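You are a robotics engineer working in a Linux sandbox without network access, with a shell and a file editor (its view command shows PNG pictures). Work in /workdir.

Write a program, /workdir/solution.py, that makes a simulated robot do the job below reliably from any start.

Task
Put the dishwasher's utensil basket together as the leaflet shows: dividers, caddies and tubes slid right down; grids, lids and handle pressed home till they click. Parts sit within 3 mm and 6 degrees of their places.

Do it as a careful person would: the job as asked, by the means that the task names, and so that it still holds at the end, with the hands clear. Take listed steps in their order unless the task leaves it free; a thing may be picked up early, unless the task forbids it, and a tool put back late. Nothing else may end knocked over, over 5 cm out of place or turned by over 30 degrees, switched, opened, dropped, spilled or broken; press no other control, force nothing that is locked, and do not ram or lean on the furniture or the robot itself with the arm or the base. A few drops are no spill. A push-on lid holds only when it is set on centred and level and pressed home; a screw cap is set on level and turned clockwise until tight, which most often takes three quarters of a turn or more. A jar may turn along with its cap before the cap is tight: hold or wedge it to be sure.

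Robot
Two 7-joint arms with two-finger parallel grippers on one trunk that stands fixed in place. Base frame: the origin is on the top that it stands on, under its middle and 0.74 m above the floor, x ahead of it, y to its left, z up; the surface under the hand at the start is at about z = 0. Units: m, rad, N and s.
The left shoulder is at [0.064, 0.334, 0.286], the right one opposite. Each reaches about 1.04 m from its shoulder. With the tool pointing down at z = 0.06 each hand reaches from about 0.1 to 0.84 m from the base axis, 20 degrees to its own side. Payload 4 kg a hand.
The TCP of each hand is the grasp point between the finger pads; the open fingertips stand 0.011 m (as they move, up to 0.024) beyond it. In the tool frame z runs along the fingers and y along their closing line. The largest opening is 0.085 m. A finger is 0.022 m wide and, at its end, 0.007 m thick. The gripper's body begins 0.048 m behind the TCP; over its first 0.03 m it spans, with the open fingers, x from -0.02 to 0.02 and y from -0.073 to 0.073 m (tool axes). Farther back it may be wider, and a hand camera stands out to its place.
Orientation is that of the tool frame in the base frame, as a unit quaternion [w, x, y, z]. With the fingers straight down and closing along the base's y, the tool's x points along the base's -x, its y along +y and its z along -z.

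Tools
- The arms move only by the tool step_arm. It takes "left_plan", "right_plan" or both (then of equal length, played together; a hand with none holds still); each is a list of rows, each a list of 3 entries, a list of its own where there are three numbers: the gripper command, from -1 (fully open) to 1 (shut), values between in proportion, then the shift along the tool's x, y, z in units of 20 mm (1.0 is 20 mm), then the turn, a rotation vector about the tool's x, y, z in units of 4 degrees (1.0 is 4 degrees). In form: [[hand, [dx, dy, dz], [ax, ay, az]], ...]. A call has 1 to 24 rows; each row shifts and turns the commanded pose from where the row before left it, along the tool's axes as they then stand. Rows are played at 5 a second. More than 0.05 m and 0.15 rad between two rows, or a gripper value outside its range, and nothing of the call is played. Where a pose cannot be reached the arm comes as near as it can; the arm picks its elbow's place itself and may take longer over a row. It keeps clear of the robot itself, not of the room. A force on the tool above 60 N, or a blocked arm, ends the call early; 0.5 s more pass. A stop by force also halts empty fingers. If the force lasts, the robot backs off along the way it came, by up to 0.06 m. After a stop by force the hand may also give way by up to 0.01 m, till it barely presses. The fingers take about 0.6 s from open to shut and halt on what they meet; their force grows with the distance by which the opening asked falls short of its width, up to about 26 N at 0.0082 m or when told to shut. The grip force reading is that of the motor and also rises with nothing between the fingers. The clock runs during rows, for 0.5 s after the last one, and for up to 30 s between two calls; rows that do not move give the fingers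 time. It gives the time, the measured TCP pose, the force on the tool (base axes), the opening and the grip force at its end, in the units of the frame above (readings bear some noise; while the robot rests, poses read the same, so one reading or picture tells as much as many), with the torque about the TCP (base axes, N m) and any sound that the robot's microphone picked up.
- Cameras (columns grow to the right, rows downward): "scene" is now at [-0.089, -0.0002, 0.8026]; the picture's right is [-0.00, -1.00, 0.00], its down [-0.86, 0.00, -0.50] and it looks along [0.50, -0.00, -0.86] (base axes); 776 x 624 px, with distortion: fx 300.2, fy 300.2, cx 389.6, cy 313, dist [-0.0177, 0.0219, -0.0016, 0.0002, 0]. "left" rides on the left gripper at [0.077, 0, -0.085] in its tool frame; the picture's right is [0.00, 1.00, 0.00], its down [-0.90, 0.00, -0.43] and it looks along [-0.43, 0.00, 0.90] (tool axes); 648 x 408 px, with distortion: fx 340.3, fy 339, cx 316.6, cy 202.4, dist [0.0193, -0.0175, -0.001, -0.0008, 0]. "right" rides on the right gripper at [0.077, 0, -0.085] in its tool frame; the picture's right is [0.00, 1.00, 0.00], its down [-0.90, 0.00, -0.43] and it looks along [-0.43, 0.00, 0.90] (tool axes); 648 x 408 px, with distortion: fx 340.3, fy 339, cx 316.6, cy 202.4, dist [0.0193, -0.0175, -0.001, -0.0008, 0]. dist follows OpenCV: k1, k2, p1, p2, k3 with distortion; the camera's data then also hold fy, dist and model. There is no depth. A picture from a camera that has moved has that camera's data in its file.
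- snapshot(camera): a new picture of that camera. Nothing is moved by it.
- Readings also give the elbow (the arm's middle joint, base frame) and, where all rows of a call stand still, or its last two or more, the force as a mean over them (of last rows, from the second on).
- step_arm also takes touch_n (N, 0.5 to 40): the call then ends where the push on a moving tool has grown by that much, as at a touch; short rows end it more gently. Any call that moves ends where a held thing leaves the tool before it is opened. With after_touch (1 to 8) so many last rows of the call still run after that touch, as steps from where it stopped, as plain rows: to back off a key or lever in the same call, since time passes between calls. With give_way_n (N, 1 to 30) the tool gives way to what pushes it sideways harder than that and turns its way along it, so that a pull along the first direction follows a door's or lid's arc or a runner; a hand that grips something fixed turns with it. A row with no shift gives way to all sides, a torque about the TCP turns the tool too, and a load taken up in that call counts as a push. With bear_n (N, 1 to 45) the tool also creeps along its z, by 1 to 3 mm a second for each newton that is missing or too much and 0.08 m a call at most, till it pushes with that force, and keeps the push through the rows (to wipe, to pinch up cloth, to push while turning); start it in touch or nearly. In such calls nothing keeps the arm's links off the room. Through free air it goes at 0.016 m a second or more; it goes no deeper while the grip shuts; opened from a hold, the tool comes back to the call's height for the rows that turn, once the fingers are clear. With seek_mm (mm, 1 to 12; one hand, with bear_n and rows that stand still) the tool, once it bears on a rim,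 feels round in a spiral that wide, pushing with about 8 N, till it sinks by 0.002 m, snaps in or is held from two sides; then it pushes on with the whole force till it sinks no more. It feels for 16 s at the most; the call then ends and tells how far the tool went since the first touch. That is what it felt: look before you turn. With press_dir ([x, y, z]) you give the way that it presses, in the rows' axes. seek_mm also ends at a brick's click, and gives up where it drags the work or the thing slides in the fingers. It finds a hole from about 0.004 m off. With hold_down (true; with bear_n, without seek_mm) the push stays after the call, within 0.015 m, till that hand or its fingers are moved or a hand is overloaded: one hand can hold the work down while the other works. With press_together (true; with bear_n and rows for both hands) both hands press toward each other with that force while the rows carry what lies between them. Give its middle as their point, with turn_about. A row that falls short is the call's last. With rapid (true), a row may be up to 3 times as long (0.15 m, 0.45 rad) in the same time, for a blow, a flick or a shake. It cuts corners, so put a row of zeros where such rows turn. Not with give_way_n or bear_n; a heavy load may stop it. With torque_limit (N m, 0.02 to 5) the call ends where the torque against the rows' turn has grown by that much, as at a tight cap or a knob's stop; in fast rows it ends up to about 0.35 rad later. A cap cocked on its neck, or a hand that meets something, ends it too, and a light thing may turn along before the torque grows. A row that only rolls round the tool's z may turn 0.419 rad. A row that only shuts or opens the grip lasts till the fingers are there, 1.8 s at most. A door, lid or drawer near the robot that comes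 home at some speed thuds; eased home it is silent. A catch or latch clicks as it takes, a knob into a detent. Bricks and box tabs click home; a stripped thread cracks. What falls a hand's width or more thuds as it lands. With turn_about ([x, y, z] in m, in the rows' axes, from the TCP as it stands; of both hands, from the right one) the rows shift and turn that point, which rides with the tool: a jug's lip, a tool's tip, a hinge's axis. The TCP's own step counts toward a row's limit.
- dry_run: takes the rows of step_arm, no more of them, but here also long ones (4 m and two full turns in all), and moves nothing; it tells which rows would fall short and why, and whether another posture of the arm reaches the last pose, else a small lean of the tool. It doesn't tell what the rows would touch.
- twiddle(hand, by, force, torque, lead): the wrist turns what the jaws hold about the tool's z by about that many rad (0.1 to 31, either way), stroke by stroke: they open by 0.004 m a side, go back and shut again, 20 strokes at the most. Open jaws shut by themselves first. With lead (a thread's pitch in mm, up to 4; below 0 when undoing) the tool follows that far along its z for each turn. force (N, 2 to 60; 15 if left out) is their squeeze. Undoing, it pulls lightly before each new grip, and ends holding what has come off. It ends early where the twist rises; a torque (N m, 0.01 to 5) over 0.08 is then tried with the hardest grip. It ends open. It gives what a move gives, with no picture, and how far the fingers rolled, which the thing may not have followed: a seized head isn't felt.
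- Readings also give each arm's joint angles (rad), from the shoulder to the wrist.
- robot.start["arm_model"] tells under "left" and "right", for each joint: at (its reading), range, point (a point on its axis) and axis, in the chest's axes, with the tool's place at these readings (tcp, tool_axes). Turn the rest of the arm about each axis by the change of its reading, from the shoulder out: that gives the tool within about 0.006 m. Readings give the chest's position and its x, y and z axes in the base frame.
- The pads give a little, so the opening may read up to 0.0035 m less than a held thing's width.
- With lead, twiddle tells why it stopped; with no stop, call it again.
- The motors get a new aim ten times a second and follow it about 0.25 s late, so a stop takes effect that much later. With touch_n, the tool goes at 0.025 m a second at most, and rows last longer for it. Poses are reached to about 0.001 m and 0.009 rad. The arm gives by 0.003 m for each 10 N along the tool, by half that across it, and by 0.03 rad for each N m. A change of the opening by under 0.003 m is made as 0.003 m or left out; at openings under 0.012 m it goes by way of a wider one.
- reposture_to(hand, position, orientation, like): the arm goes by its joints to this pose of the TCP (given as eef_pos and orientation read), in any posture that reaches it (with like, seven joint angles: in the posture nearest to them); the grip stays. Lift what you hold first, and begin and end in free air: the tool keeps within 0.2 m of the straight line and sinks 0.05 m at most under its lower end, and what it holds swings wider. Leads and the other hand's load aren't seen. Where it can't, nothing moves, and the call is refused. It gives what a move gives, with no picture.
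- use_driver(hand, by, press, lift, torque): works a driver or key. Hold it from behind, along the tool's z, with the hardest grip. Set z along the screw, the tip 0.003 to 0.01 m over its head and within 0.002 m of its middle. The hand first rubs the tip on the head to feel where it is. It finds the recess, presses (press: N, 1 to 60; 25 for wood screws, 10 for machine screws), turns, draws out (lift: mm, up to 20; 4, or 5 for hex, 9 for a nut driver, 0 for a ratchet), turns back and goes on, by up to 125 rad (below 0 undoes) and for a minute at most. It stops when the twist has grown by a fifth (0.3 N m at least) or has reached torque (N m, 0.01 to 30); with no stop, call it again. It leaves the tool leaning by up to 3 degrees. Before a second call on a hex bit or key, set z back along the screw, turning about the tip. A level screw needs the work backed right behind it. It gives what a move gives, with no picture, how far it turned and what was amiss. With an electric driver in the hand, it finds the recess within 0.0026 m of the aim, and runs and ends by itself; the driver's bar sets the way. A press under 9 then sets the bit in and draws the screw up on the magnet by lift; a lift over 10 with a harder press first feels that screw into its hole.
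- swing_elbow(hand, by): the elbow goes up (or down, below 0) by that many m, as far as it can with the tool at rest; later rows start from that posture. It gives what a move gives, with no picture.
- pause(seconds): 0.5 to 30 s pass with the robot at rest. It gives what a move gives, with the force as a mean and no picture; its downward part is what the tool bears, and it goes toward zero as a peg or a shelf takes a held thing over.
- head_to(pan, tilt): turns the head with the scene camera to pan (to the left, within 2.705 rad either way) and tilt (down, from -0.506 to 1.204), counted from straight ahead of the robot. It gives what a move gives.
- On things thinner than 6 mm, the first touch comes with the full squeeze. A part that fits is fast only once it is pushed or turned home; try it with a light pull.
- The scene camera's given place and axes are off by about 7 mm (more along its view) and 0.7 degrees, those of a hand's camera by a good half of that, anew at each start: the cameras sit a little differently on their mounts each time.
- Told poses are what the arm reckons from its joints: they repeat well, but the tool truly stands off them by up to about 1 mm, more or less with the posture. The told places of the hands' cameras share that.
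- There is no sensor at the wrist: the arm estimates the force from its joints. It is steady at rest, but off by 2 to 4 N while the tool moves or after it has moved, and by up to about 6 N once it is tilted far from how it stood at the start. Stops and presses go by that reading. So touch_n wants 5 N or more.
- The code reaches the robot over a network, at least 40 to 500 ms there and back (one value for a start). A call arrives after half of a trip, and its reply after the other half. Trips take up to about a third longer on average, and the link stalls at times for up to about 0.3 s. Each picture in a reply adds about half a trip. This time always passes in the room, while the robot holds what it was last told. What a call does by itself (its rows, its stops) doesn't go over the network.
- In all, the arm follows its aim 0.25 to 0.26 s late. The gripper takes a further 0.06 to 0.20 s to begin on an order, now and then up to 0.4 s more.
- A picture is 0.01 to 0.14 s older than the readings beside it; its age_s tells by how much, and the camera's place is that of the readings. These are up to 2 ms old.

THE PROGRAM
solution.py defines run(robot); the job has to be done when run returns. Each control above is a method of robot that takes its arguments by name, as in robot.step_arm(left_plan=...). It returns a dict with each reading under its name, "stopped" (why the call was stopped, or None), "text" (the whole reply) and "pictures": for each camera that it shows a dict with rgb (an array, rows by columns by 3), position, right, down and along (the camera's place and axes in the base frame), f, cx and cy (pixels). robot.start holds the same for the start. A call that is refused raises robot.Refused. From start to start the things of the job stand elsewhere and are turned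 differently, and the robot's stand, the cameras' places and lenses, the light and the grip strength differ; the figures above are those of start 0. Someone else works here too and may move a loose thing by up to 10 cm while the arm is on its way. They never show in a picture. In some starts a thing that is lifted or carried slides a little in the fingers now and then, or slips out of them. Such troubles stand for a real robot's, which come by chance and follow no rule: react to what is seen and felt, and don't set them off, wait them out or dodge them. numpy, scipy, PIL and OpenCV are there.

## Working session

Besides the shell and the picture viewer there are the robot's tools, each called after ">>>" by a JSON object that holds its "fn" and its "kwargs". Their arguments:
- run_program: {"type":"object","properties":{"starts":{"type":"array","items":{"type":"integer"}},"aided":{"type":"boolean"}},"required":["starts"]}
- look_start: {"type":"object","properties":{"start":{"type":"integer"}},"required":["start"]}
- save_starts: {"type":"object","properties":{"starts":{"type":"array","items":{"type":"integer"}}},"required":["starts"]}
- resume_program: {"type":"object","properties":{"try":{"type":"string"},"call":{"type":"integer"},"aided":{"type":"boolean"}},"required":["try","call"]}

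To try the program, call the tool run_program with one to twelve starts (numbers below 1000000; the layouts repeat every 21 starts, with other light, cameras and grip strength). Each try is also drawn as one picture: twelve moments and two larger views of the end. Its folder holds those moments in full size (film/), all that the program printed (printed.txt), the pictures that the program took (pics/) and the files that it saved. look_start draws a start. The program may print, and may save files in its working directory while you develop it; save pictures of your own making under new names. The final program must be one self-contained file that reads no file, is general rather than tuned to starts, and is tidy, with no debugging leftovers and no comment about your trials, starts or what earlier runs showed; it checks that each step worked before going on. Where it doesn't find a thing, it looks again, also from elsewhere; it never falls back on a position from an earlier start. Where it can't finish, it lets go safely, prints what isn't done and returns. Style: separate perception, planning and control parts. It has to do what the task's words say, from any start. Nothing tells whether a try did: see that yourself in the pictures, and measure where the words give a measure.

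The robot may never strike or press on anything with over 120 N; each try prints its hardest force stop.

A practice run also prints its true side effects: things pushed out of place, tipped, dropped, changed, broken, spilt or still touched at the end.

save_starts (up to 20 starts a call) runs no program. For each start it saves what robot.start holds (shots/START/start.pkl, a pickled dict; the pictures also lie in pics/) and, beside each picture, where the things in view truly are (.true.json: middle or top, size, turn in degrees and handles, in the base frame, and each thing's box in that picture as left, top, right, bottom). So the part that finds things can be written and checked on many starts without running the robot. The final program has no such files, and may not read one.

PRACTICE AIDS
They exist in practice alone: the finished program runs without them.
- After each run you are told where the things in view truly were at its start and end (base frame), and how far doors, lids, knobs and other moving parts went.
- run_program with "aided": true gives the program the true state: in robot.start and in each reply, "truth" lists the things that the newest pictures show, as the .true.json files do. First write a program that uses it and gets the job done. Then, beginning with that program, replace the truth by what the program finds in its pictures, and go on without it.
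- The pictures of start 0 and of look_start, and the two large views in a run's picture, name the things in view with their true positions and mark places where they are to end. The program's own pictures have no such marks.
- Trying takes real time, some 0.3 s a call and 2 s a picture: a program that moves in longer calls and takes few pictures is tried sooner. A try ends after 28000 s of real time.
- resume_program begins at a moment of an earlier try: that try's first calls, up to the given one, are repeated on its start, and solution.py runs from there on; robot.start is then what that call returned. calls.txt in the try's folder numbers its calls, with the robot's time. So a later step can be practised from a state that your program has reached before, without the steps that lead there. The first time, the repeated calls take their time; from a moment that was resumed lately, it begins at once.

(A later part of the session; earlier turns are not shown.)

```bash
cd /workdir; grep -niE "trial|start [0-9]|run [0-9]|earlier|debug|TODO|XXX|hack|tuned|layout|practice|aided" solution.py | head -20; sed -n 1,140p solution.py
```

```text
2345:    def calibrate_camera(self, arm, earlier):
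2357:                for view in earlier:
2498:    def close_in(self, arm, body, grip, earlier_views=()):
2500:        start, views = body.pose, list(earlier_views)
2527:    def take_hold(self, arm, body, grip, earlier_views=()):
2529:        self.close_in(arm, body, grip, earlier_views)
"""Puts the dishwasher's utensil basket together as its leaflet shows.

Perception fits models of the parts to the edges and colours in the hands' pictures.
Planning chooses grips, seats and routes that keep clear of everything that has been seen.
Control moves the arms, looks and feels whether each step worked, and reports a Trouble if not.
The job takes the seats in the leaflet's order and, after a Trouble, looks again and plans anew.
"""

from contextlib import contextmanager, suppress
from copy import copy
from dataclasses import dataclass, replace
from functools import cached_property, lru_cache
from itertools import islice, product, takewhile

import cv2
import numpy as np
from scipy.spatial import ConvexHull, cKDTree
from scipy.spatial.transform import Rotation

MM = 0.001
DEG = np.pi / 180
UP = np.array([0.0, 0.0, 1.0])


# ======================================================================
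# Geometry
# ======================================================================

def rotation(vector):
    return cv2.Rodrigues(np.asarray(vector, float))[0]


def rotation_vector(matrix):
    return Rotation.from_matrix(matrix[:3, :3]).as_rotvec()


def frame(position=(0, 0, 0), axes=None):
    pose = np.eye(4)
    pose[:3, 3] = position
    if axes is not None:
        pose[:3, :3] = axes
    return pose


def shift(x=0.0, y=0.0, z=0.0):
    return frame((x, y, z))


def turn(x=0.0, y=0.0, z=0.0):
    return frame(axes=rotation((x, y, z)))


def inverse(pose):
    return np.linalg.inv(pose)


def apply(pose, points):
    return np.asarray(points) @ pose[:3, :3].T + pose[:3, 3]


def nudge(pose, twist):
    """The pose shifted and turned about its own origin, along the outer axes."""
    return frame(pose[:3, 3] + twist[:3], rotation(twist[3:]) @ pose[:3, :3])


def twist_between(start, end):
    return np.r_[end[:3, 3] - start[:3, 3], rotation_vector(end[:3, :3] @ start[:3, :3].T)]


def gap_between(start, end):
    twist = twist_between(start, end)
    return np.linalg.norm(twist[:3]), np.linalg.norm(twist[3:])


def heading(pose):
    return np.arctan2(pose[1, 0], pose[0, 0])


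def levelled(pose, height=0.0):
    return shift(*pose[:2, 3], height) @ turn(z=heading(pose))


def wrap(angle):
    return (angle + np.pi) % (2 * np.pi) - np.pi


def unit(vectors):
    vectors = np.asarray(vectors, float)
    return vectors / np.maximum(np.linalg.norm(vectors, axis=-1, keepdims=True), 1e-12)


def squared_up(matrix):
    left, _, right = np.linalg.svd(matrix)
    return left @ right


def ray_spans(origin, rays, boxes):
    """Where each ray enters and leaves each box, in multiples of the ray."""
    rays = np.where(np.abs(rays) < 1e-9, 1e-9, rays).astype(np.float32)
    corners = (boxes - origin).astype(np.float32)
    enter, leave = None, None
    for axis in range(3):
        low = corners[None, :, 0, axis] / rays[:, axis, None]
        high = corners[None, :, 1, axis] / rays[:, axis, None]
        near, far = np.minimum(low, high), np.maximum(low, high)
        enter = near if enter is None else np.maximum(enter, near)
        leave = far if leave is None else np.minimum(leave, far)
    return enter, leave


def box_distance(points, boxes):
    """Signed distance of each point from the nearest of the boxes."""
    middle, half = boxes.mean(1), (boxes[:, 1] - boxes[:, 0]) / 2
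    excess = np.abs(points[:, None] - middle) - half
    outside = np.linalg.norm(np.maximum(excess, 0), axis=2)
    return (outside + np.minimum(excess.max(2), 0)).min(1)


def separation(pose, boxes, other_pose, other_boxes):
    """Least gap between two sets of boxes; below zero where they overlap."""
    own, other = pose[:3, :3], other_pose[:3, :3]
    axes = np.vstack([own.T, other.T, np.cross(own.T[:, None], other.T[None]).reshape(9, 3)])
    axes = unit(axes[np.linalg.norm(axes, axis=1) > 1e-3])
    middles = [apply(p, b.mean(1)) @ axes.T for p, b in ((pose, boxes), (other_pose, other_boxes))]
    radii = [(b[:, 1] - b[:, 0]) / 2 @ np.abs(axes @ r).T for r, b in ((own, boxes), (other, other_boxes))]
    return (np.abs(middles[0][:, None] - middles[1]) - radii[0][:, None] - radii[1]).max(2).min()


def blend(start, end, share):
    return nudge(start, share * twist_between(start, end))


# ======================================================================
# Shapes of the things (mm; each stands on z = 0 of its own frame)
# ======================================================================

def block(x, y, z):
    """A box from three (low, high) spans; a single number spans both ways."""
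    spans = [sorted(span) if np.ndim(span) else (-span, span) for span in (x, y, z)]
    return np.array(spans, float).T * MM
```

```bash
cd /workdir; sed -n 2700,3027p solution.py
```

```text
        arm, host = cameras[0], self.world.host(seat)
        for leeway in np.arange(0.6, 1.1, 0.1) * MM:
            pose = self.look_at_work(cameras, seat)
            miss = twist_between(pose @ key, host.pose @ wanted @ key)
            turned = np.abs(miss[3:]).max() > (0.6 if HANDLING[arm.load.shape].plate else 1.2) * DEG
            if not turned and np.abs(miss[:2]).max() < leeway and abs(miss[2]) < 1.2 * MM:
                break
            arm.feel(host.pose @ wanted @ inverse(pose) @ arm.aim if turned else frame(miss[:3].round(3)) @ arm.aim)

    def post_watcher(self, arm, ready, seated):
        """Brings the other hand's camera to see the held part at its seat; gives the hands that look."""
        watcher, shape = self.space.other(arm), arm.load.shape
        points = [HANDLING[shape].key + 8 * MM * corners_of(np.array([[-1] * 3, [1] * 3])), corners_of(shape.bounds)]
        watcher.set_fingers(WIDEST)
        poses = self.space.watch_poses(watcher, apply(ready, np.concatenate(points)), seated @ arm.grip.pose)
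        for pose in islice(poses, 3):
            with suppress(Trouble):
                self.pilot.travel(watcher, pose)
                return [arm, watcher]
        self.pilot.park(watcher)
        return [arm]

    def put_in(self, arm, seat, goal):
        """Lines the held part up with its seat and slides it down; gives the hands that look on."""
        host, handling = self.world.host(seat), HANDLING[seat.shape]
        mouth, camera_side = handling.mouth, arm.grip.pose[1, 0] > 0
        key = (HALF_TURN if handling.plate and not camera_side else np.eye(4)) @ frame(handling.key)

        def place(height, along=0.0, tilt=0.0, out=0.0):
            return shift(z=height) @ goal @ key @ shift(out, along) @ turn(x=-tilt) @ inverse(key)

        corner_first = (-1.3 * MM, 4 * DEG) if handling.plate else (0.0, 0.0)
        ready, aside = place(mouth + 5 * MM, *corner_first), 4 * MM * handling.railed
        high = place(CARRY_HEIGHT - (host.pose @ goal)[2, 3], *corner_first, out=aside)
        entry = [place(mouth - 5 * MM)]
        if handling.plate:
            entry = [place(mouth - 1.5 * MM, *corner_first), place(mouth - 4 * MM, 0.7 * MM, 4 * DEG),
                     place(mouth - 8 * MM, 1.2 * MM, 4 * DEG), place(mouth - 9 * MM, 0.8 * MM)]
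        self.pilot.make_way_for(arm)
        self.pilot.travel(arm, host.pose @ high @ arm.grip.pose)
        cameras = self.post_watcher(arm, host.pose @ ready, host.pose @ goal)
        way_down = [high, place(mouth + 5 * MM, *corner_first, out=aside)]
        for change in TRIES:
            self.look_at_work(cameras, seat)
            self.pilot.ensure_room(arm, host.pose @ goal @ arm.grip.pose)
            arm.feel(*(host.pose @ pose @ arm.grip.pose for pose in way_down))
            way_down = way_down[-1:]
            self.line_up(cameras, seat, ready, key)
            lined_up, base = arm.aim, shift(*change) @ inverse(host.pose @ ready) @ arm.aim
            stopped = arm.feel(*(host.pose @ pose @ base for pose in (ready, *entry)), stride=1 * MM)
            if not stopped and self.slide_down(arm, host.pose @ goal @ key, key):
                return cameras
            arm.move(shift(z=(lined_up - arm.aim)[2, 3] + 4 * MM) @ arm.aim, stride=5 * MM)
        raise Trouble(f"the {seat.shape.name} doesn't go in", host.middle)

    @staticmethod
    def slide_down(arm, key_goal, key):
        """Lowers the part till it stands on something; tells whether it has gone in."""
        def height():
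            return (arm.load.pose @ key - key_goal)[2, 3]

        for _ in range(3):
            if height() < 12 * MM or not arm.feel(shift(z=8 * MM - height()) @ arm.aim, stride=4 * MM):
                arm.feel(shift(z=-10 * MM - height()) @ arm.aim, stride=1 * MM)
            if height() < 3.5 * MM:
                return True
            if height() > HANDLING[arm.load.shape].mouth - 15 * MM:
                return False
        return height() < 20 * MM

    def confirm(self, views, seat, part):
        """Notes the seat as filled if the part has clicked or the views show it right down."""
        world, host = self.world, self.world.host(seat)
        self.see_host(views, seat)
        home = min((host.pose @ seat.pose @ way for way in HANDLING[part.shape].turns),
                   key=lambda pose: gap_between(pose, part.pose)[1])
        merit = see_in_seat(views, part, home, world.things)
        if not (seat.clicked or merit > (FAINT if part.shape is DIVIDER else LIKELY) and world.is_home(seat, part)):
            raise Trouble(f"the {part.shape.name} isn't home", part.middle)
        world.fill(seat, part)

    @staticmethod
    @contextmanager
    def listening(arm, seat):
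        """Takes a click that is heard meanwhile as the seat's."""
        arm.clicked = False
        try:
            yield
        finally:
            seat.clicked |= arm.clicked and HANDLING[seat.shape].clicks

    def mount(self, arm, placing):
        part, seat, clicks = arm.load, placing.seat, HANDLING[arm.load.shape].clicks
        with self.listening(arm, seat):
            cameras = self.put_in(arm, seat, placing.goal)
            if clicks:
                arm.press(32.0)
            self.handler.let_go(arm, share=1.15)
        if clicks and not seat.clicked:
            raise Trouble(f"the {part.shape.name} didn't click", part.middle)
        self.confirm([self.pilot.picture(each) for each in cameras], seat, part)

    def press_home(self, pick, seat):
        """Presses on the top of a part that sits loosely in its seat, with the fingers shut."""
        arm, part, shape = pick.arm, pick.part, pick.part.shape
        self.pilot.make_way_for(arm)
        arm.set_fingers(0)
        self.pilot.travel(arm, part.pose @ pick.grip.backed())
        start, top = arm.aim, (-23.5 * MM * (shape is CADDY) - 10.5 * MM * (shape is TUBE), 0, shape.bounds[1, 2])
        touching = frame(apply(part.pose, top), start[:3, :3]) @ shift(z=-fingertip(0))
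        with self.listening(arm, seat):
            arm.feel(shift(z=15 * MM) @ touching, shift(z=-15 * MM) @ touching, stride=2 * MM)
            lowest = arm.press(32.0 if HANDLING[shape].clicks else 15.0)
            arm.move(start, stride=12 * MM)
        if (touching - lowest)[2, 3] > self.world.offset(seat, part)[2] + 6 * MM:
            raise Trouble(f"no {shape.name} is to be felt in its seat", part.middle)


# ======================================================================
# The job
# ======================================================================

PATIENCE = 40       # looks, moves and tries that may go by without a part being seated


class GivenUp(Exception):
    pass


class Job:
    def __init__(self, robot):
        readings = dict(robot.start)
        self.arms = [Arm(robot, readings, name) for name in ("left", "right")]
        self.world = World()
        self.space = Space(self.world, self.arms)
        self.planner = Planner(self.world, self.space)
        self.pilot = Pilot(self.space)
        self.scout = Scout(self.world, self.space, self.pilot)
        self.handler = Handler(self.world, self.space, self.pilot)
        self.fitter = Fitter(self.world, self.space, self.pilot, self.handler)
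        self.doubtful_place = None      # where to look before going on
        self.basket_place = None        # where the basket stood before it was lifted
        self.picked_shapes = set()
        self.searches, self.slides, self.tippings = 0, 0, 0

    def run(self):
        try:
            self.scout.first_look()
            while self.world.next_seats():
                self.fill_one_seat()
        except Exception as reason:
            print("Stopped:", reason)
        self.finish()

    def fill_one_seat(self):
        seats = self.world.next_seats()
        self.searches, self.planner.failed = 0, []
        for _ in range(PATIENCE):
            try:
                self.advance(self.world.next_seats())
            except Trouble as trouble:
                self.doubtful_place = self.doubtful_place if trouble.place is None else trouble.place
                if isinstance(trouble, Slipped) and trouble.body is not self.world.basket:
                    self.world.things.remove(trouble.body)
            if any(seat.part for seat in seats):
                return
        raise GivenUp(f"a {seats[0].shape.name} could not be put in")

    def advance(self, seats):
        """Does the next thing that is needed to fill one of the seats."""
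        world, shape = self.world, seats[0].shape
        if self.doubtful_place is not None:
            return self.look_again()
        holder = next((arm for arm in self.arms if arm.load), None)
        if holder:
            return self.pass_on(holder, seats)
        parts = world.loose(shape)
        for seat, part in product(seats, parts):
            home = world.host(seat).pose @ seat.pose
            if world.lodges_in(seat, part) and (seat.clicked or not self.planner.failures_at(home)):
                with self.remembering(home):
                    return self.press_home(seat, part)
        if world.missing(shape) and (self.searches < 3 or not parts):
            return self.search(shape)
        strays = list(filter(world.is_astray, parts))
        if not strays:
            self.make_room()
        pick = self.planner.best_pick(strays or parts, seats)
        if strays and shape in POURED_PARTS and (pick is None or len(self.planner.failed) > 1):
            return self.tip_out()
        if pick is None:
            return self.free_up(max(strays or parts, key=lambda part: part.middle[2]))
        self.picked_shapes.add(shape)
        with self.remembering(pick.part.pose @ pick.grip.pose):
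            self.handler.pick(pick)
        return self.pass_on(pick.arm, seats)

    def look_again(self):
        place, self.doubtful_place = self.doubtful_place, None
        self.scout.look_around(place)

    @contextmanager
    def remembering(self, pose):
        """Notes a failure against this pose, so that another way is tried next."""
        try:
            yield
        except Slipped:
            raise
        except Trouble:
            self.planner.failed.append(pose)
            raise

    def pass_on(self, arm, seats):
        """Takes the held part to a seat, or to where it can be gripped better."""
        part = arm.load
        placing = part.shape is seats[0].shape and self.planner.onward(arm, part, arm.grip, seats)
        if not placing:
            return self.lay_down(arm)
        if placing.seat:
            with self.remembering(self.world.host(placing.seat).pose @ placing.goal @ arm.grip.pose):
                return self.fitter.mount(arm, placing)
        arm.grip = replace(arm.grip, changes=arm.grip.changes + 1)
        with self.remembering(placing.goal @ arm.grip.pose):
            return self.handler.hand_over(arm, placing) if placing.taking else self.handler.set_down(arm, placing.goal)

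    def lay_down(self, arm):
        if arm.load is self.world.basket:
            goal = self.planner.basket_return(arm, self.basket_place)
        else:
            goal = self.planner.laying(arm, arm.load, arm.grip)
        if goal is None:
            raise GivenUp(f"there is no room to lay the {arm.load.shape.name} down")
        with self.remembering(goal @ arm.grip.pose):
            self.handler.set_down(arm, goal)
        self.doubtful_place = goal[:3, 3]

    def free_up(self, part):
        """Where no hand gets at a part: slides the basket away from it, or else drags it into the open."""
        if any(self.make_room([Solid(part.pose, part.shape.bounds, room * MM)]) for room in (80, 45)):
            self.doubtful_place = part.middle
            return
        plan = self.planner.dragging(part)
        if not plan:
            self.planner.failed = []
            self.world.things.remove(part)
            raise Trouble(f"no hand gets at the {part.shape.name}", part.middle)
        pick, move = plan
        self.planner.forget_failures_near(part.middle + move)
        self.planner.failed.append(part.pose @ pick.grip.pose)
        self.doubtful_place = part.middle + move / 2
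        self.handler.drag(pick, move)

    def press_home(self, seat, part):
        pick = cheapest(self.planner.picks(part, seating_grips(part.shape)))
        if pick is None:
            raise Trouble(f"no hand gets at the {part.shape.name} to press it home")
        self.fitter.press_home(pick, seat)
        self.fitter.confirm(self.scout.views_of(part.middle), seat, part)

    def search(self, shape):
        """Looks for a part around the basket and over the whole table; it may be hidden in the basket or behind it."""
        world, self.searches = self.world, self.searches + 1
        if self.searches > 7:
            raise GivenUp(f"a {shape.name} is nowhere to be seen")
        if self.searches % 2:
            self.scout.look_around(world.basket.middle)
            if world.missing(shape):
                self.scout.search_table(0.32 + 0.02 * self.searches)
        elif shape in POURED_PARTS and shape in self.picked_shapes:
            self.tip_out()
        else:
            self.make_room([Solid(leaflet.pose, LEAFLET.hull, 0.11) for leaflet in world.loose(LEAFLET)])

    def tip_out(self):
        """Pours what lies loose in the basket onto the table."""
        world, self.tippings = self.world, self.tippings + 1
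        if self.tippings > 6:
            raise GivenUp("tipping the basket out doesn't help")
        for seat in [seat for seat in world.seats if seat.part and seat.shape is DIVIDER]:
            self.lay_aside(world.vacate(seat))
        strays = [part for shape in PARTS for part in world.loose(shape) if world.is_astray(part)]
        plan = self.planner.pouring()
        if plan is None:
            raise GivenUp("the basket can't be tipped out")
        (pick, spot, tools), self.basket_place = plan, world.basket.pose
        with self.remembering(pick.part.pose @ pick.grip.pose):
            self.handler.pick(pick)
        world.things = [body for body in world.things if body not in strays]
        self.doubtful_place = (spot + self.basket_place[:3, 3]) / 2
        with self.remembering(tools[0]):
            self.handler.pour(pick.arm, tools)
        self.planner.failed = []

    def lay_aside(self, divider):
        """Takes a divider from its slot to the table if a hand gets at it, lest it fall out on another part."""
        pick = cheapest(self.planner.picks(divider, seating_grips(DIVIDER)))
        if pick:
            with suppress(Trouble):
                self.handler.draw_out(pick)
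            if pick.arm.load:
                self.lay_down(pick.arm)
                self.look_again()

    def make_room(self, in_the_way=()):
        """Slides the basket aside if it is too near other things or these solids; tells whether it did."""
        plan = self.slides < 6 and self.planner.basket_slide(list(in_the_way))
        if plan:
            pick, goal = plan
            self.slides += 1
            with self.remembering(pick.part.pose @ pick.grip.pose):
                self.handler.slide_basket(pick, goal)
        return bool(plan)

    def finish(self):
        """Lets go of whatever is held, takes the hands clear and tells what is left to do."""
        for arm, release in product(self.arms, (self.lay_down, self.handler.set_down_below)):
            with suppress(Exception):
                if arm.load:
                    release(arm)
        for arm in self.arms:
            with suppress(Exception):
                self.pilot.make_way_for(arm)
        left = [seat.shape.name for seat in self.world.seats if not seat.part]
        print("Not done: " + ", ".join(left) if left else "The basket is put together.")


def run(robot):
    Job(robot).run()
```

```bash
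cd /workdir; cp solution.py dev/clean_v17.py
```

```text
(no output)
```

>>> {"fn": "run_program", "kwargs": {"starts": [20,39,40,42,43,44], "aided": false}}

```text
start 20: the program ran to its end; ended at 1716 s after 759 calls; force stops 0; side effects: none; picture: runs/053_start20/film.png
truly, at the start (base frame, m): utensil basket middle [0.438, 0.116, 0.05], turned -102.0 degrees; basket divider middle [0.409, 0.523, 0.052], turned -90.0 degrees; side caddy middle [0.26, 0.501, 0.039], turned 0.0 degrees; chopstick tube middle [0.456, -0.14, 0.044], turned -180.0 degrees; basket divider middle [0.409, 0.448, 0.052], turned -90.0 degrees; side caddy middle [0.239, 0.42, 0.039], turned 171.0 degrees; chopstick tube middle [0.456, -0.22, 0.044], turned -180.0 degrees; caddy lid middle [0.36, -0.18, 0.017], turned -90.0 degrees; fork grid middle [0.204, -0.085, 0.017], turned 31.0 degrees; spoon grid middle [0.18, -0.186, 0.017], turned 103.0 degrees; caddy lid middle [0.36, -0.258, 0.017], turned -90.0 degrees; fork grid middle [0.245, -0.258, 0.017], turned -90.0 degrees; spoon grid middle [0.37, -0.102, 0.017], turned -90.0 degrees; basket handle middle [0.41, 0.371, 0.082], turned -90.0 degrees; utensil basket leaflet middle [0.64, 0.135, 0.133], turned -90.0 degrees; grid tray middle [0.34, -0.18, 0.006], turned -90.0 degrees
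truly, at the end (base frame, m): utensil basket middle [0.441, 0.114, 0.05], turned -102.0 degrees; basket divider middle [0.455, 0.164, 0.052], turned -102.0 degrees; side caddy middle [0.417, -0.015, 0.035], turned -102.0 degrees; chopstick tube middle [0.373, 0.075, 0.04], turned 168.0 degrees; basket divider middle [0.434, 0.062, 0.052], turned -102.0 degrees; side caddy middle [0.472, 0.241, 0.035], turned 78.0 degrees; chopstick tube middle [0.395, 0.177, 0.04], turned 168.0 degrees; caddy lid middle [0.416, -0.018, 0.075], turned 78.0 degrees; fork grid middle [0.428, 0.037, 0.105], turned -102.0 degrees; spoon grid middle [0.45, 0.138, 0.105], turned 78.0 degrees; caddy lid middle [0.472, 0.244, 0.075], turned -102.0 degrees; fork grid middle [0.461, 0.189, 0.105], turned -102.0 degrees; spoon grid middle [0.439, 0.088, 0.105], turned -102.0 degrees; basket handle middle [0.444, 0.113, 0.082], turned -102.0 degrees; checked napkin middle [0.13, -0.519, 0.017], its own corners [[0.077, -0.516, 0.025], [0.139, -0.607, 0.003], [0.106, -0.561, 0.032], [0.07, -0.408, 0.003]], 19% lying open; divider tray middle [0.349, 0.447, 0.012], turned -90.0 degrees
The basket is put together.

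start 39: the program ran to its end; ended at 1444 s after 677 calls; force stops 0; side effects: none; picture: runs/053_start39/film.png
truly, at the start (base frame, m): utensil basket middle [0.452, 0.128, 0.05], turned -94.0 degrees; basket divider middle [0.404, 0.521, 0.052], turned -95.0 degrees; side caddy middle [0.254, 0.514, 0.039], turned -5.0 degrees; chopstick tube middle [0.456, -0.14, 0.044], turned -180.0 degrees; basket divider middle [0.398, 0.447, 0.052], turned -95.0 degrees; side caddy middle [0.269, 0.416, 0.039], turned 139.0 degrees; chopstick tube middle [0.456, -0.22, 0.044], turned -180.0 degrees; caddy lid middle [0.36, -0.18, 0.017], turned -90.0 degrees; fork grid middle [0.245, -0.102, 0.017], turned -90.0 degrees; spoon grid middle [0.245, -0.18, 0.017], turned -90.0 degrees; caddy lid middle [0.36, -0.258, 0.017], turned -90.0 degrees; fork grid middle [0.245, -0.258, 0.017], turned -90.0 degrees; spoon grid middle [0.37, -0.102, 0.017], turned -90.0 degrees; basket handle middle [0.392, 0.371, 0.082], turned -95.0 degrees; grid tray middle [0.34, -0.18, 0.006], turned -90.0 degrees; utensil basket leaflet middle [0.623, 0.118, 0.133], turned -90.0 degrees
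truly, at the end (base frame, m): utensil basket middle [0.451, 0.125, 0.05], turned -94.0 degrees; basket divider middle [0.458, 0.177, 0.052], turned 86.0 degrees; side caddy middle [0.445, -0.005, 0.035], turned -94.0 degrees; chopstick tube middle [0.389, 0.078, 0.04], turned 175.0 degrees; basket divider middle [0.45, 0.073, 0.052], turned -94.0 degrees; side caddy middle [0.464, 0.255, 0.035], turned 86.0 degrees; chopstick tube middle [0.396, 0.182, 0.04], turned 176.0 degrees; caddy lid middle [0.464, 0.259, 0.075], turned -94.0 degrees; fork grid middle [0.449, 0.047, 0.105], turned 86.0 degrees; spoon grid middle [0.456, 0.151, 0.105], turned 86.0 degrees; caddy lid middle [0.445, -0.009, 0.075], turned 86.0 degrees; fork grid middle [0.46, 0.203, 0.105], turned -94.0 degrees; spoon grid middle [0.452, 0.099, 0.105], turned 86.0 degrees; basket handle middle [0.454, 0.125, 0.082], turned -94.0 degrees; checked napkin middle [0.13, -0.519, 0.017], its own corners [[0.077, -0.516, 0.025], [0.139, -0.607, 0.003], [0.106, -0.561, 0.032], [0.07, -0.408, 0.003]], 19% lying open; divider tray middle [0.338, 0.451, 0.012], turned -95.0 degrees
The basket is put together.

start 40: the program ran to its end; ended at 1398 s after 662 calls; force stops 0; side effects: none; picture: runs/053_start40/film.png
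truly, at the start (base frame, m): utensil basket middle [0.429, 0.133, 0.05], turned -84.0 degrees; basket divider middle [0.398, 0.521, 0.052], turned -87.0 degrees; side caddy middle [0.294, 0.5, 0.039], turned -118.0 degrees; chopstick tube middle [0.456, -0.14, 0.044], turned -180.0 degrees; basket divider middle [0.402, 0.446, 0.052], turned -87.0 degrees; side caddy middle [0.222, 0.354, 0.039], turned 88.0 degrees; chopstick tube middle [0.456, -0.22, 0.044], turned -180.0 degrees; caddy lid middle [0.36, -0.18, 0.017], turned -90.0 degrees; fork grid middle [0.245, -0.102, 0.017], turned -90.0 degrees; spoon grid middle [0.245, -0.18, 0.017], turned -90.0 degrees; caddy lid middle [0.36, -0.258, 0.017], turned -90.0 degrees; fork grid middle [0.245, -0.258, 0.017], turned -90.0 degrees; spoon grid middle [0.37, -0.102, 0.017], turned -90.0 degrees; basket handle middle [0.405, 0.37, 0.082], turned -87.0 degrees; utensil basket leaflet middle [0.628, 0.164, 0.133], turned -88.0 degrees; grid tray middle [0.34, -0.18, 0.006], turned -90.0 degrees
truly, at the end (base frame, m): utensil basket middle [0.428, 0.132, 0.05], turned -84.0 degrees; basket divider middle [0.426, 0.185, 0.052], turned -84.0 degrees; side caddy middle [0.446, 0.003, 0.035], turned -84.0 degrees; chopstick tube middle [0.377, 0.075, 0.04], turned -174.0 degrees; basket divider middle [0.437, 0.081, 0.052], turned 96.0 degrees; side caddy middle [0.418, 0.263, 0.035], turned 96.0 degrees; chopstick tube middle [0.365, 0.177, 0.04], turned -174.0 degrees; caddy lid middle [0.447, -0.001, 0.075], turned 96.0 degrees; fork grid middle [0.44, 0.055, 0.105], turned 96.0 degrees; spoon grid middle [0.429, 0.159, 0.105], turned 96.0 degrees; caddy lid middle [0.417, 0.266, 0.075], turned 96.0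 degrees; fork grid middle [0.423, 0.21, 0.105], turned -84.0 degrees; spoon grid middle [0.434, 0.107, 0.105], turned -84.0 degrees; basket handle middle [0.432, 0.133, 0.082], turned 96.0 degrees; checked napkin middle [0.13, -0.519, 0.017], its own corners [[0.077, -0.516, 0.025], [0.139, -0.607, 0.003], [0.106, -0.561, 0.032], [0.07, -0.408, 0.003]], 19% lying open; divider tray middle [0.342, 0.443, 0.012], turned -87.0 degrees
The basket is put together.

start 42: the program ran to its end; ended at 1441 s after 655 calls; force stops 0; side effects: none; picture: runs/053_start42/film.png
truly, at the start (base frame, m): utensil basket middle [0.424, 0.058, 0.05], turned -107.0 degrees; basket divider middle [0.413, 0.401, 0.052], turned -99.0 degrees; side caddy middle [0.273, 0.426, 0.039], turned -96.0 degrees; chopstick tube middle [0.456, -0.24, 0.044], turned -180.0 degrees; basket divider middle [0.401, 0.327, 0.052], turned -99.0 degrees; side caddy middle [0.285, 0.279, 0.039], turned 145.0 degrees; chopstick tube middle [0.456, -0.32, 0.044], turned -180.0 degrees; caddy lid middle [0.36, -0.28, 0.017], turned -90.0 degrees; fork grid middle [0.245, -0.202, 0.017], turned -90.0 degrees; spoon grid middle [0.245, -0.28, 0.017], turned -90.0 degrees; caddy lid middle [0.36, -0.358, 0.017], turned -90.0 degrees; fork grid middle [0.245, -0.358, 0.017], turned -90.0 degrees; spoon grid middle [0.37, -0.202, 0.017], turned -90.0 degrees; basket handle middle [0.388, 0.252, 0.082], turned -99.0 degrees; utensil basket leaflet middle [0.64, 0.035, 0.133], turned -90.0 degrees; grid tray middle [0.34, -0.28, 0.006], turned -90.0 degrees
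truly, at the end (base frame, m): utensil basket middle [0.419, 0.025, 0.05], turned -109.0 degrees; basket divider middle [0.439, 0.073, 0.052], turned -109.0 degrees; side caddy middle [0.464, 0.148, 0.035], turned 71.0 degrees; chopstick tube middle [0.381, 0.093, 0.04], turned 161.0 degrees; basket divider middle [0.406, -0.025, 0.052], turned 72.0 degrees; side caddy middle [0.381, -0.1, 0.035], turned -108.0 degrees; chopstick tube middle [0.348, -0.005, 0.04], turned 161.0 degrees; caddy lid middle [0.38, -0.103, 0.075], turned 72.0 degrees; fork grid middle [0.397, -0.05, 0.105], turned -109.0 degrees; spoon grid middle [0.43, 0.049, 0.105], turned -109.0 degrees; caddy lid middle [0.465, 0.151, 0.075], turned 71.0 degrees; fork grid middle [0.447, 0.098, 0.105], turned -109.0 degrees; spoon grid middle [0.414, 0.0, 0.105], turned 71.0 degrees; basket handle middle [0.422, 0.024, 0.082], turned -108.0 degrees; checked napkin middle [0.13, -0.619, 0.017], its own corners [[0.077, -0.616, 0.025], [0.139, -0.707, 0.003], [0.106, -0.661, 0.032], [0.07, -0.508, 0.003]], 19% lying open; divider tray middle [0.342, 0.339, 0.012], turned -99.0 degrees
The basket is put together.

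start 43: the program ran to its end; ended at 1219 s after 652 calls; force stops 0; side effects: none; picture: runs/053_start43/film.png
truly, at the start (base frame, m): utensil basket middle [0.448, 0.058, 0.05], turned -92.0 degrees; basket divider middle [0.4, 0.475, 0.052], turned -90.0 degrees; side caddy middle [0.277, 0.484, 0.039], turned -168.0 degrees; chopstick tube middle [0.456, -0.19, 0.044], turned -180.0 degrees; basket divider middle [0.4, 0.4, 0.052], turned -90.0 degrees; side caddy middle [0.246, 0.329, 0.039], turned 176.0 degrees; chopstick tube middle [0.456, -0.27, 0.044], turned -180.0 degrees; caddy lid middle [0.36, -0.23, 0.017], turned -90.0 degrees; fork grid middle [0.245, -0.152, 0.017], turned -90.0 degrees; spoon grid middle [0.148, -0.248, 0.013], turned 175.0 degrees; caddy lid middle [0.36, -0.308, 0.017], turned -90.0 degrees; fork grid middle [0.245, -0.308, 0.017], turned -90.0 degrees; spoon grid middle [0.37, -0.152, 0.017], turned -90.0 degrees; basket handle middle [0.4, 0.324, 0.082], turned -90.0 degrees; utensil basket leaflet middle [0.626, 0.105, 0.133], turned -87.0 degrees; grid tray middle [0.34, -0.23, 0.006], turned -90.0 degrees
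truly, at the end (base frame, m): utensil basket middle [0.449, 0.057, 0.05], turned -92.0 degrees; basket divider middle [0.455, 0.109, 0.052], turned 88.0 degrees; side caddy middle [0.449, -0.074, 0.035], turned -91.0 degrees; chopstick tube middle [0.39, 0.007, 0.04], turned 178.0 degrees; basket divider middle [0.451, 0.005, 0.052], turned -92.0 degrees; side caddy middle [0.457, 0.187, 0.035], turned 88.0 degrees; chopstick tube middle [0.393, 0.111, 0.04], turned 178.0 degrees; caddy lid middle [0.457, 0.191, 0.075], turned -92.0 degrees; fork grid middle [0.451, -0.021, 0.105], turned -92.0 degrees; spoon grid middle [0.454, 0.083, 0.105], turned -92.0 degrees; caddy lid middle [0.449, -0.077, 0.075], turned -91.0 degrees; fork grid middle [0.455, 0.135, 0.105], turned -91.0 degrees; spoon grid middle [0.452, 0.031, 0.105], turned 88.0 degrees; basket handle middle [0.453, 0.057, 0.082], turned -92.0 degrees; checked napkin middle [0.13, -0.569, 0.017], its own corners [[0.077, -0.566, 0.025], [0.139, -0.657, 0.003], [0.106, -0.611, 0.032], [0.07, -0.458, 0.003]], 19% lying open; divider tray middle [0.34, 0.4, 0.012], turned -90.0 degrees
The basket is put together.

start 44: the program ran to its end; ended at 1163 s after 642 calls; force stops 0; side effects: none; picture: runs/053_start44/film.png
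truly, at the start (base frame, m): utensil basket middle [0.416, 0.052, 0.05], turned 66.0 degrees; basket divider middle [0.424, 0.438, 0.052], turned -91.0 degrees; chopstick tube middle [0.456, -0.19, 0.044], turned -180.0 degrees; basket divider middle [0.423, 0.363, 0.052], turned -91.0 degrees; side caddy middle [0.274, 0.31, 0.039], turned -1.0 degrees; chopstick tube middle [0.456, -0.27, 0.044], turned -180.0 degrees; caddy lid middle [0.36, -0.23, 0.017], turned -90.0 degrees; fork grid middle [0.186, -0.162, 0.017], turned 79.0 degrees; spoon grid middle [0.245, -0.23, 0.017], turned -90.0 degrees; caddy lid middle [0.36, -0.308, 0.017], turned -90.0 degrees; fork grid middle [0.245, -0.308, 0.017], turned -90.0 degrees; spoon grid middle [0.37, -0.152, 0.017], turned -90.0 degrees; basket handle middle [0.422, 0.287, 0.082], turned -91.0 degrees; utensil basket leaflet middle [0.64, 0.085, 0.133], turned -90.0 degrees; grid tray middle [0.34, -0.23, 0.006], turned -90.0 degrees
truly, at the end (base frame, m): utensil basket middle [0.42, 0.054, 0.05], turned 66.0 degrees; basket divider middle [0.438, 0.103, 0.052], turned -114.0 degrees; side caddy middle [0.47, 0.174, 0.035], turned 66.0 degrees; chopstick tube middle [0.494, 0.078, 0.04], turned -24.0 degrees; basket divider middle [0.396, 0.007, 0.052], turned -114.0 degrees; side caddy middle [0.365, -0.064, 0.035], turned -114.0 degrees; chopstick tube middle [0.452, -0.018, 0.04], turned -24.0 degrees; caddy lid middle [0.472, 0.178, 0.075], turned -114.0 degrees; fork grid middle [0.385, -0.016, 0.105], turned -114.0 degrees; spoon grid middle [0.406, 0.031, 0.105], turned 66.0 degrees; caddy lid middle [0.363, -0.068, 0.075], turned 66.0 degrees; fork grid middle [0.448, 0.126, 0.105], turned 66.0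 degrees; spoon grid middle [0.427, 0.079, 0.105], turned 66.0 degrees; basket handle middle [0.417, 0.055, 0.082], turned -114.0 degrees; checked napkin middle [0.13, -0.569, 0.017], its own corners [[0.077, -0.566, 0.025], [0.139, -0.657, 0.003], [0.106, -0.611, 0.032], [0.07, -0.458, 0.003]], 19% lying open; divider tray middle [0.363, 0.364, 0.012], turned -91.0 degrees
The basket is put together.
```

```bash
cd /workdir; cmp solution.py dev/clean_v17.py && echo same; ls runs/053_start20; cat > /tmp/e53.txt <<'EOF'
20 : utensil basket middle [0.441, 0.114, 0.05], turned -102.0 degrees; basket divider middle [0.455, 0.164, 0.052], turned -102.0 degrees; side caddy middle [0.417, -0.015, 0.035], turned -102.0 degrees; chopstick tube middle [0.373, 0.075, 0.04], turned 168.0 degrees; basket divider middle [0.434, 0.062, 0.052], turned -102.0 degrees; side caddy middle [0.472, 0.241, 0.035], turned 78.0 degrees; chopstick tube middle [0.395, 0.177, 0.04], turned 168.0 degrees; caddy lid middle [0.416, -0.018, 0.075], turned 78.0 degrees; fork grid middle [0.428, 0.037, 0.105], turned -102.0 degrees; spoon grid middle [0.45, 0.138, 0.105], turned 78.0 degrees; caddy lid middle [0.472, 0.244, 0.075], turned -102.0 degrees; fork grid middle [0.461, 0.189, 0.105], turned -102.0 degrees; spoon grid middle [0.439, 0.088, 0.105], turned -102.0 degrees; basket handle middle [0.444, 0.113, 0.082], turned -102.0 degrees
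39 : utensil basket middle [0.451, 0.125, 0.05], turned -94.0 degrees; basket divider middle [0.458, 0.177, 0.052], turned 86.0 degrees; side caddy middle [0.445, -0.005, 0.035], turned -94.0 degrees; chopstick tube middle [0.389, 0.078, 0.04], turned 175.0 degrees; basket divider middle [0.45, 0.073, 0.052], turned -94.0 degrees; side caddy middle [0.464, 0.255, 0.035], turned 86.0 degrees; chopstick tube middle [0.396, 0.182, 0.04], turned 176.0 degrees; caddy lid middle [0.464, 0.259, 0.075], turned -94.0 degrees; fork grid middle [0.449, 0.047, 0.105], turned 86.0 degrees; spoon grid middle [0.456, 0.151, 0.105], turned 86.0 degrees; caddy lid middle [0.445, -0.009, 0.075], turned 86.0 degrees; fork grid middle [0.46, 0.203, 0.105], turned -94.0 degrees; spoon grid middle [0.452, 0.099, 0.105], turned 86.0 degrees; basket handle middle [0.454, 0.125, 0.082], turned -94.0 degrees
40 : utensil basket middle [0.428, 0.132, 0.05], turned -84.0 degrees; basket divider middle [0.426, 0.185, 0.052], turned -84.0 degrees; side caddy middle [0.446, 0.003, 0.035], turned -84.0 degrees; chopstick tube middle [0.377, 0.075, 0.04], turned -174.0 degrees; basket divider middle [0.437, 0.081, 0.052], turned 96.0 degrees; side caddy middle [0.418, 0.263, 0.035], turned 96.0 degrees; chopstick tube middle [0.365, 0.177, 0.04], turned -174.0 degrees; caddy lid middle [0.447, -0.001, 0.075], turned 96.0 degrees; fork grid middle [0.44, 0.055, 0.105], turned 96.0 degrees; spoon grid middle [0.429, 0.159, 0.105], turned 96.0 degrees; caddy lid middle [0.417, 0.266, 0.075], turned 96.0 degrees; fork grid middle [0.423, 0.21, 0.105], turned -84.0 degrees; spoon grid middle [0.434, 0.107, 0.105], turned -84.0 degrees; basket handle middle [0.432, 0.133, 0.082], turned 96.0 degrees
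42 : utensil basket middle [0.419, 0.025, 0.05], turned -109.0 degrees; basket divider middle [0.439, 0.073, 0.052], turned -109.0 degrees; side caddy middle [0.464, 0.148, 0.035], turned 71.0 degrees; chopstick tube middle [0.381, 0.093, 0.04], turned 161.0 degrees; basket divider middle [0.406, -0.025, 0.052], turned 72.0 degrees; side caddy middle [0.381, -0.1, 0.035], turned -108.0 degrees; chopstick tube middle [0.348, -0.005, 0.04], turned 161.0 degrees; caddy lid middle [0.38, -0.103, 0.075], turned 72.0 degrees; fork grid middle [0.397, -0.05, 0.105], turned -109.0 degrees; spoon grid middle [0.43, 0.049, 0.105], turned -109.0 degrees; caddy lid middle [0.465, 0.151, 0.075], turned 71.0 degrees; fork grid middle [0.447, 0.098, 0.105], turned -109.0 degrees; spoon grid middle [0.414, 0.0, 0.105], turned 71.0 degrees; basket handle middle [0.422, 0.024, 0.082], turned -108.0 degrees
43 : utensil basket middle [0.449, 0.057, 0.05], turned -92.0 degrees; basket divider middle [0.455, 0.109, 0.052], turned 88.0 degrees; side caddy middle [0.449, -0.074, 0.035], turned -91.0 degrees; chopstick tube middle [0.39, 0.007, 0.04], turned 178.0 degrees; basket divider middle [0.451, 0.005, 0.052], turned -92.0 degrees; side caddy middle [0.457, 0.187, 0.035], turned 88.0 degrees; chopstick tube middle [0.393, 0.111, 0.04], turned 178.0 degrees; caddy lid middle [0.457, 0.191, 0.075], turned -92.0 degrees; fork grid middle [0.451, -0.021, 0.105], turned -92.0 degrees; spoon grid middle [0.454, 0.083, 0.105], turned -92.0 degrees; caddy lid middle [0.449, -0.077, 0.075], turned -91.0 degrees; fork grid middle [0.455, 0.135, 0.105], turned -91.0 degrees; spoon grid middle [0.452, 0.031, 0.105], turned 88.0 degrees; basket handle middle [0.453, 0.057, 0.082], turned -92.0 degrees
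44 : utensil basket middle [0.42, 0.054, 0.05], turned 66.0 degrees; basket divider middle [0.438, 0.103, 0.052], turned -114.0 degrees; side caddy middle [0.47, 0.174, 0.035], turned 66.0 degrees; chopstick tube middle [0.494, 0.078, 0.04], turned -24.0 degrees; basket divider middle [0.396, 0.007, 0.052], turned -114.0 degrees; side caddy middle [0.365, -0.064, 0.035], turned -114.0 degrees; chopstick tube middle [0.452, -0.018, 0.04], turned -24.0 degrees; caddy lid middle [0.472, 0.178, 0.075], turned -114.0 degrees; fork grid middle [0.385, -0.016, 0.105], turned -114.0 degrees; spoon grid middle [0.406, 0.031, 0.105], turned 66.0 degrees; caddy lid middle [0.363, -0.068, 0.075], turned 66.0 degrees; fork grid middle [0.448, 0.126, 0.105], turned 66.0 degrees; spoon grid middle [0.427, 0.079, 0.105], turned 66.0 degrees; basket handle middle [0.417, 0.055, 0.082], turned -114.0 degrees
EOF
python3 dev/check.py < /tmp/e53.txt; head -5 runs/053_start20/calls.txt | cut -c1-250; for s in 20 39 40 42 43 44; do echo "== $s"; grep -ciE "snap|click" runs/053_start$s/calls.txt; grep -iE "thud|slip|left the|leaves|fell|drop" runs/053_start$s/calls.txt | cut -c1-200; done
```

```text
same
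calls.txt
film
film.png
pics
printed.txt
solution.py
20 13 of 13 seats; worst 1.1 mm (caddy lid), 0 deg
39 13 of 13 seats; worst 1.3 mm (chopstick tube), 1 deg
40 13 of 13 seats; worst 1.6 mm (chopstick tube), 0 deg
42 13 of 13 seats; worst 1.5 mm (caddy lid), 1 deg
43 13 of 13 seats; worst 1.3 mm (caddy lid), 1 deg
44 13 of 13 seats; worst 1.6 mm (side caddy), 0 deg
1 1.3 s pause
2 1.7 s snapshot
3 3.3 s pause
4 3.8 s snapshot
5 12.1 s reposture_to
== 20
166
== 39
155
== 40
145
== 42
148
== 43
141
== 44
147
```

View /workdir/runs/053_start20/film.png

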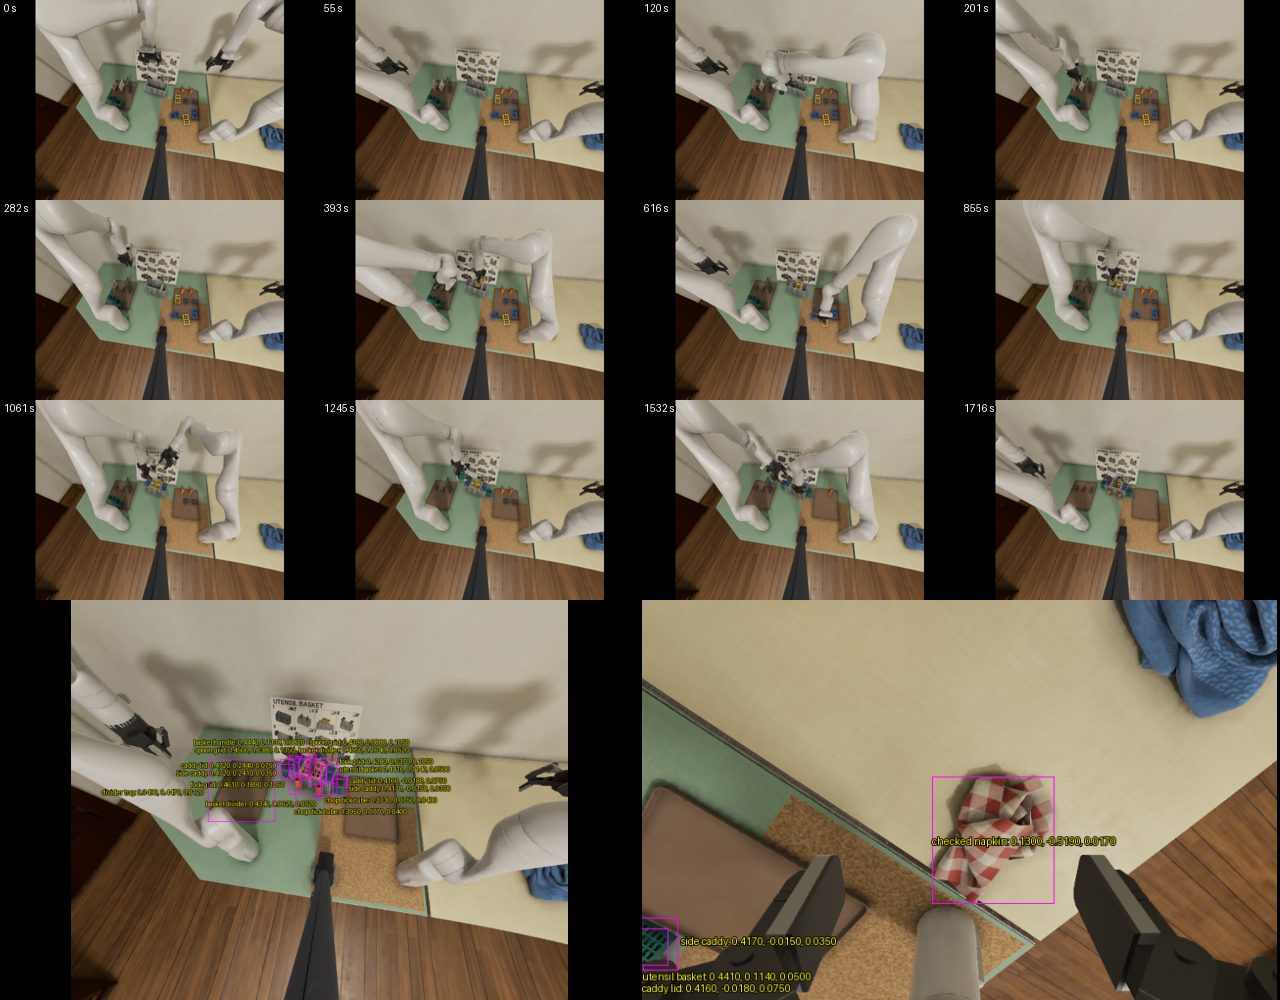

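```bash
cd /workdir; cat runs/053_start*/calls.txt | cut -d' ' -f4- | sed -E 's/[0-9.]+/N/g' | sort | uniq -c | sort -rn | head -20; ls runs/053_start20/pics | head -5; ls runs/053_start20/pics | wc -l; cat runs/053_start20/pics/$(ls runs/053_start20/pics | grep json | sed -n 20p) | head -c 900; df -h /workdir | tail -1
```

```text
   1578 step_arm
    902 snapshot
    902 pause
    665 reposture_to
000_left.json
000_left.png
000_right.json
000_right.png
000_scene.json
338
{"position": [0.4038, -0.0401, 0.3047], "right": [-0.9776, 0.2103, 0.0018], "down": [0.1679, 0.776, 0.608], "along": [0.1265, 0.5947, -0.794], "f": 340.3, "cx": 316.6, "cy": 202.4, "fy": 339.0, "dist": [0.0193, -0.0175, -0.001, -0.0008, 0], "model": "radial", "age_s": 0.019}/dev/vda        252G   20G   62G  25% /
```

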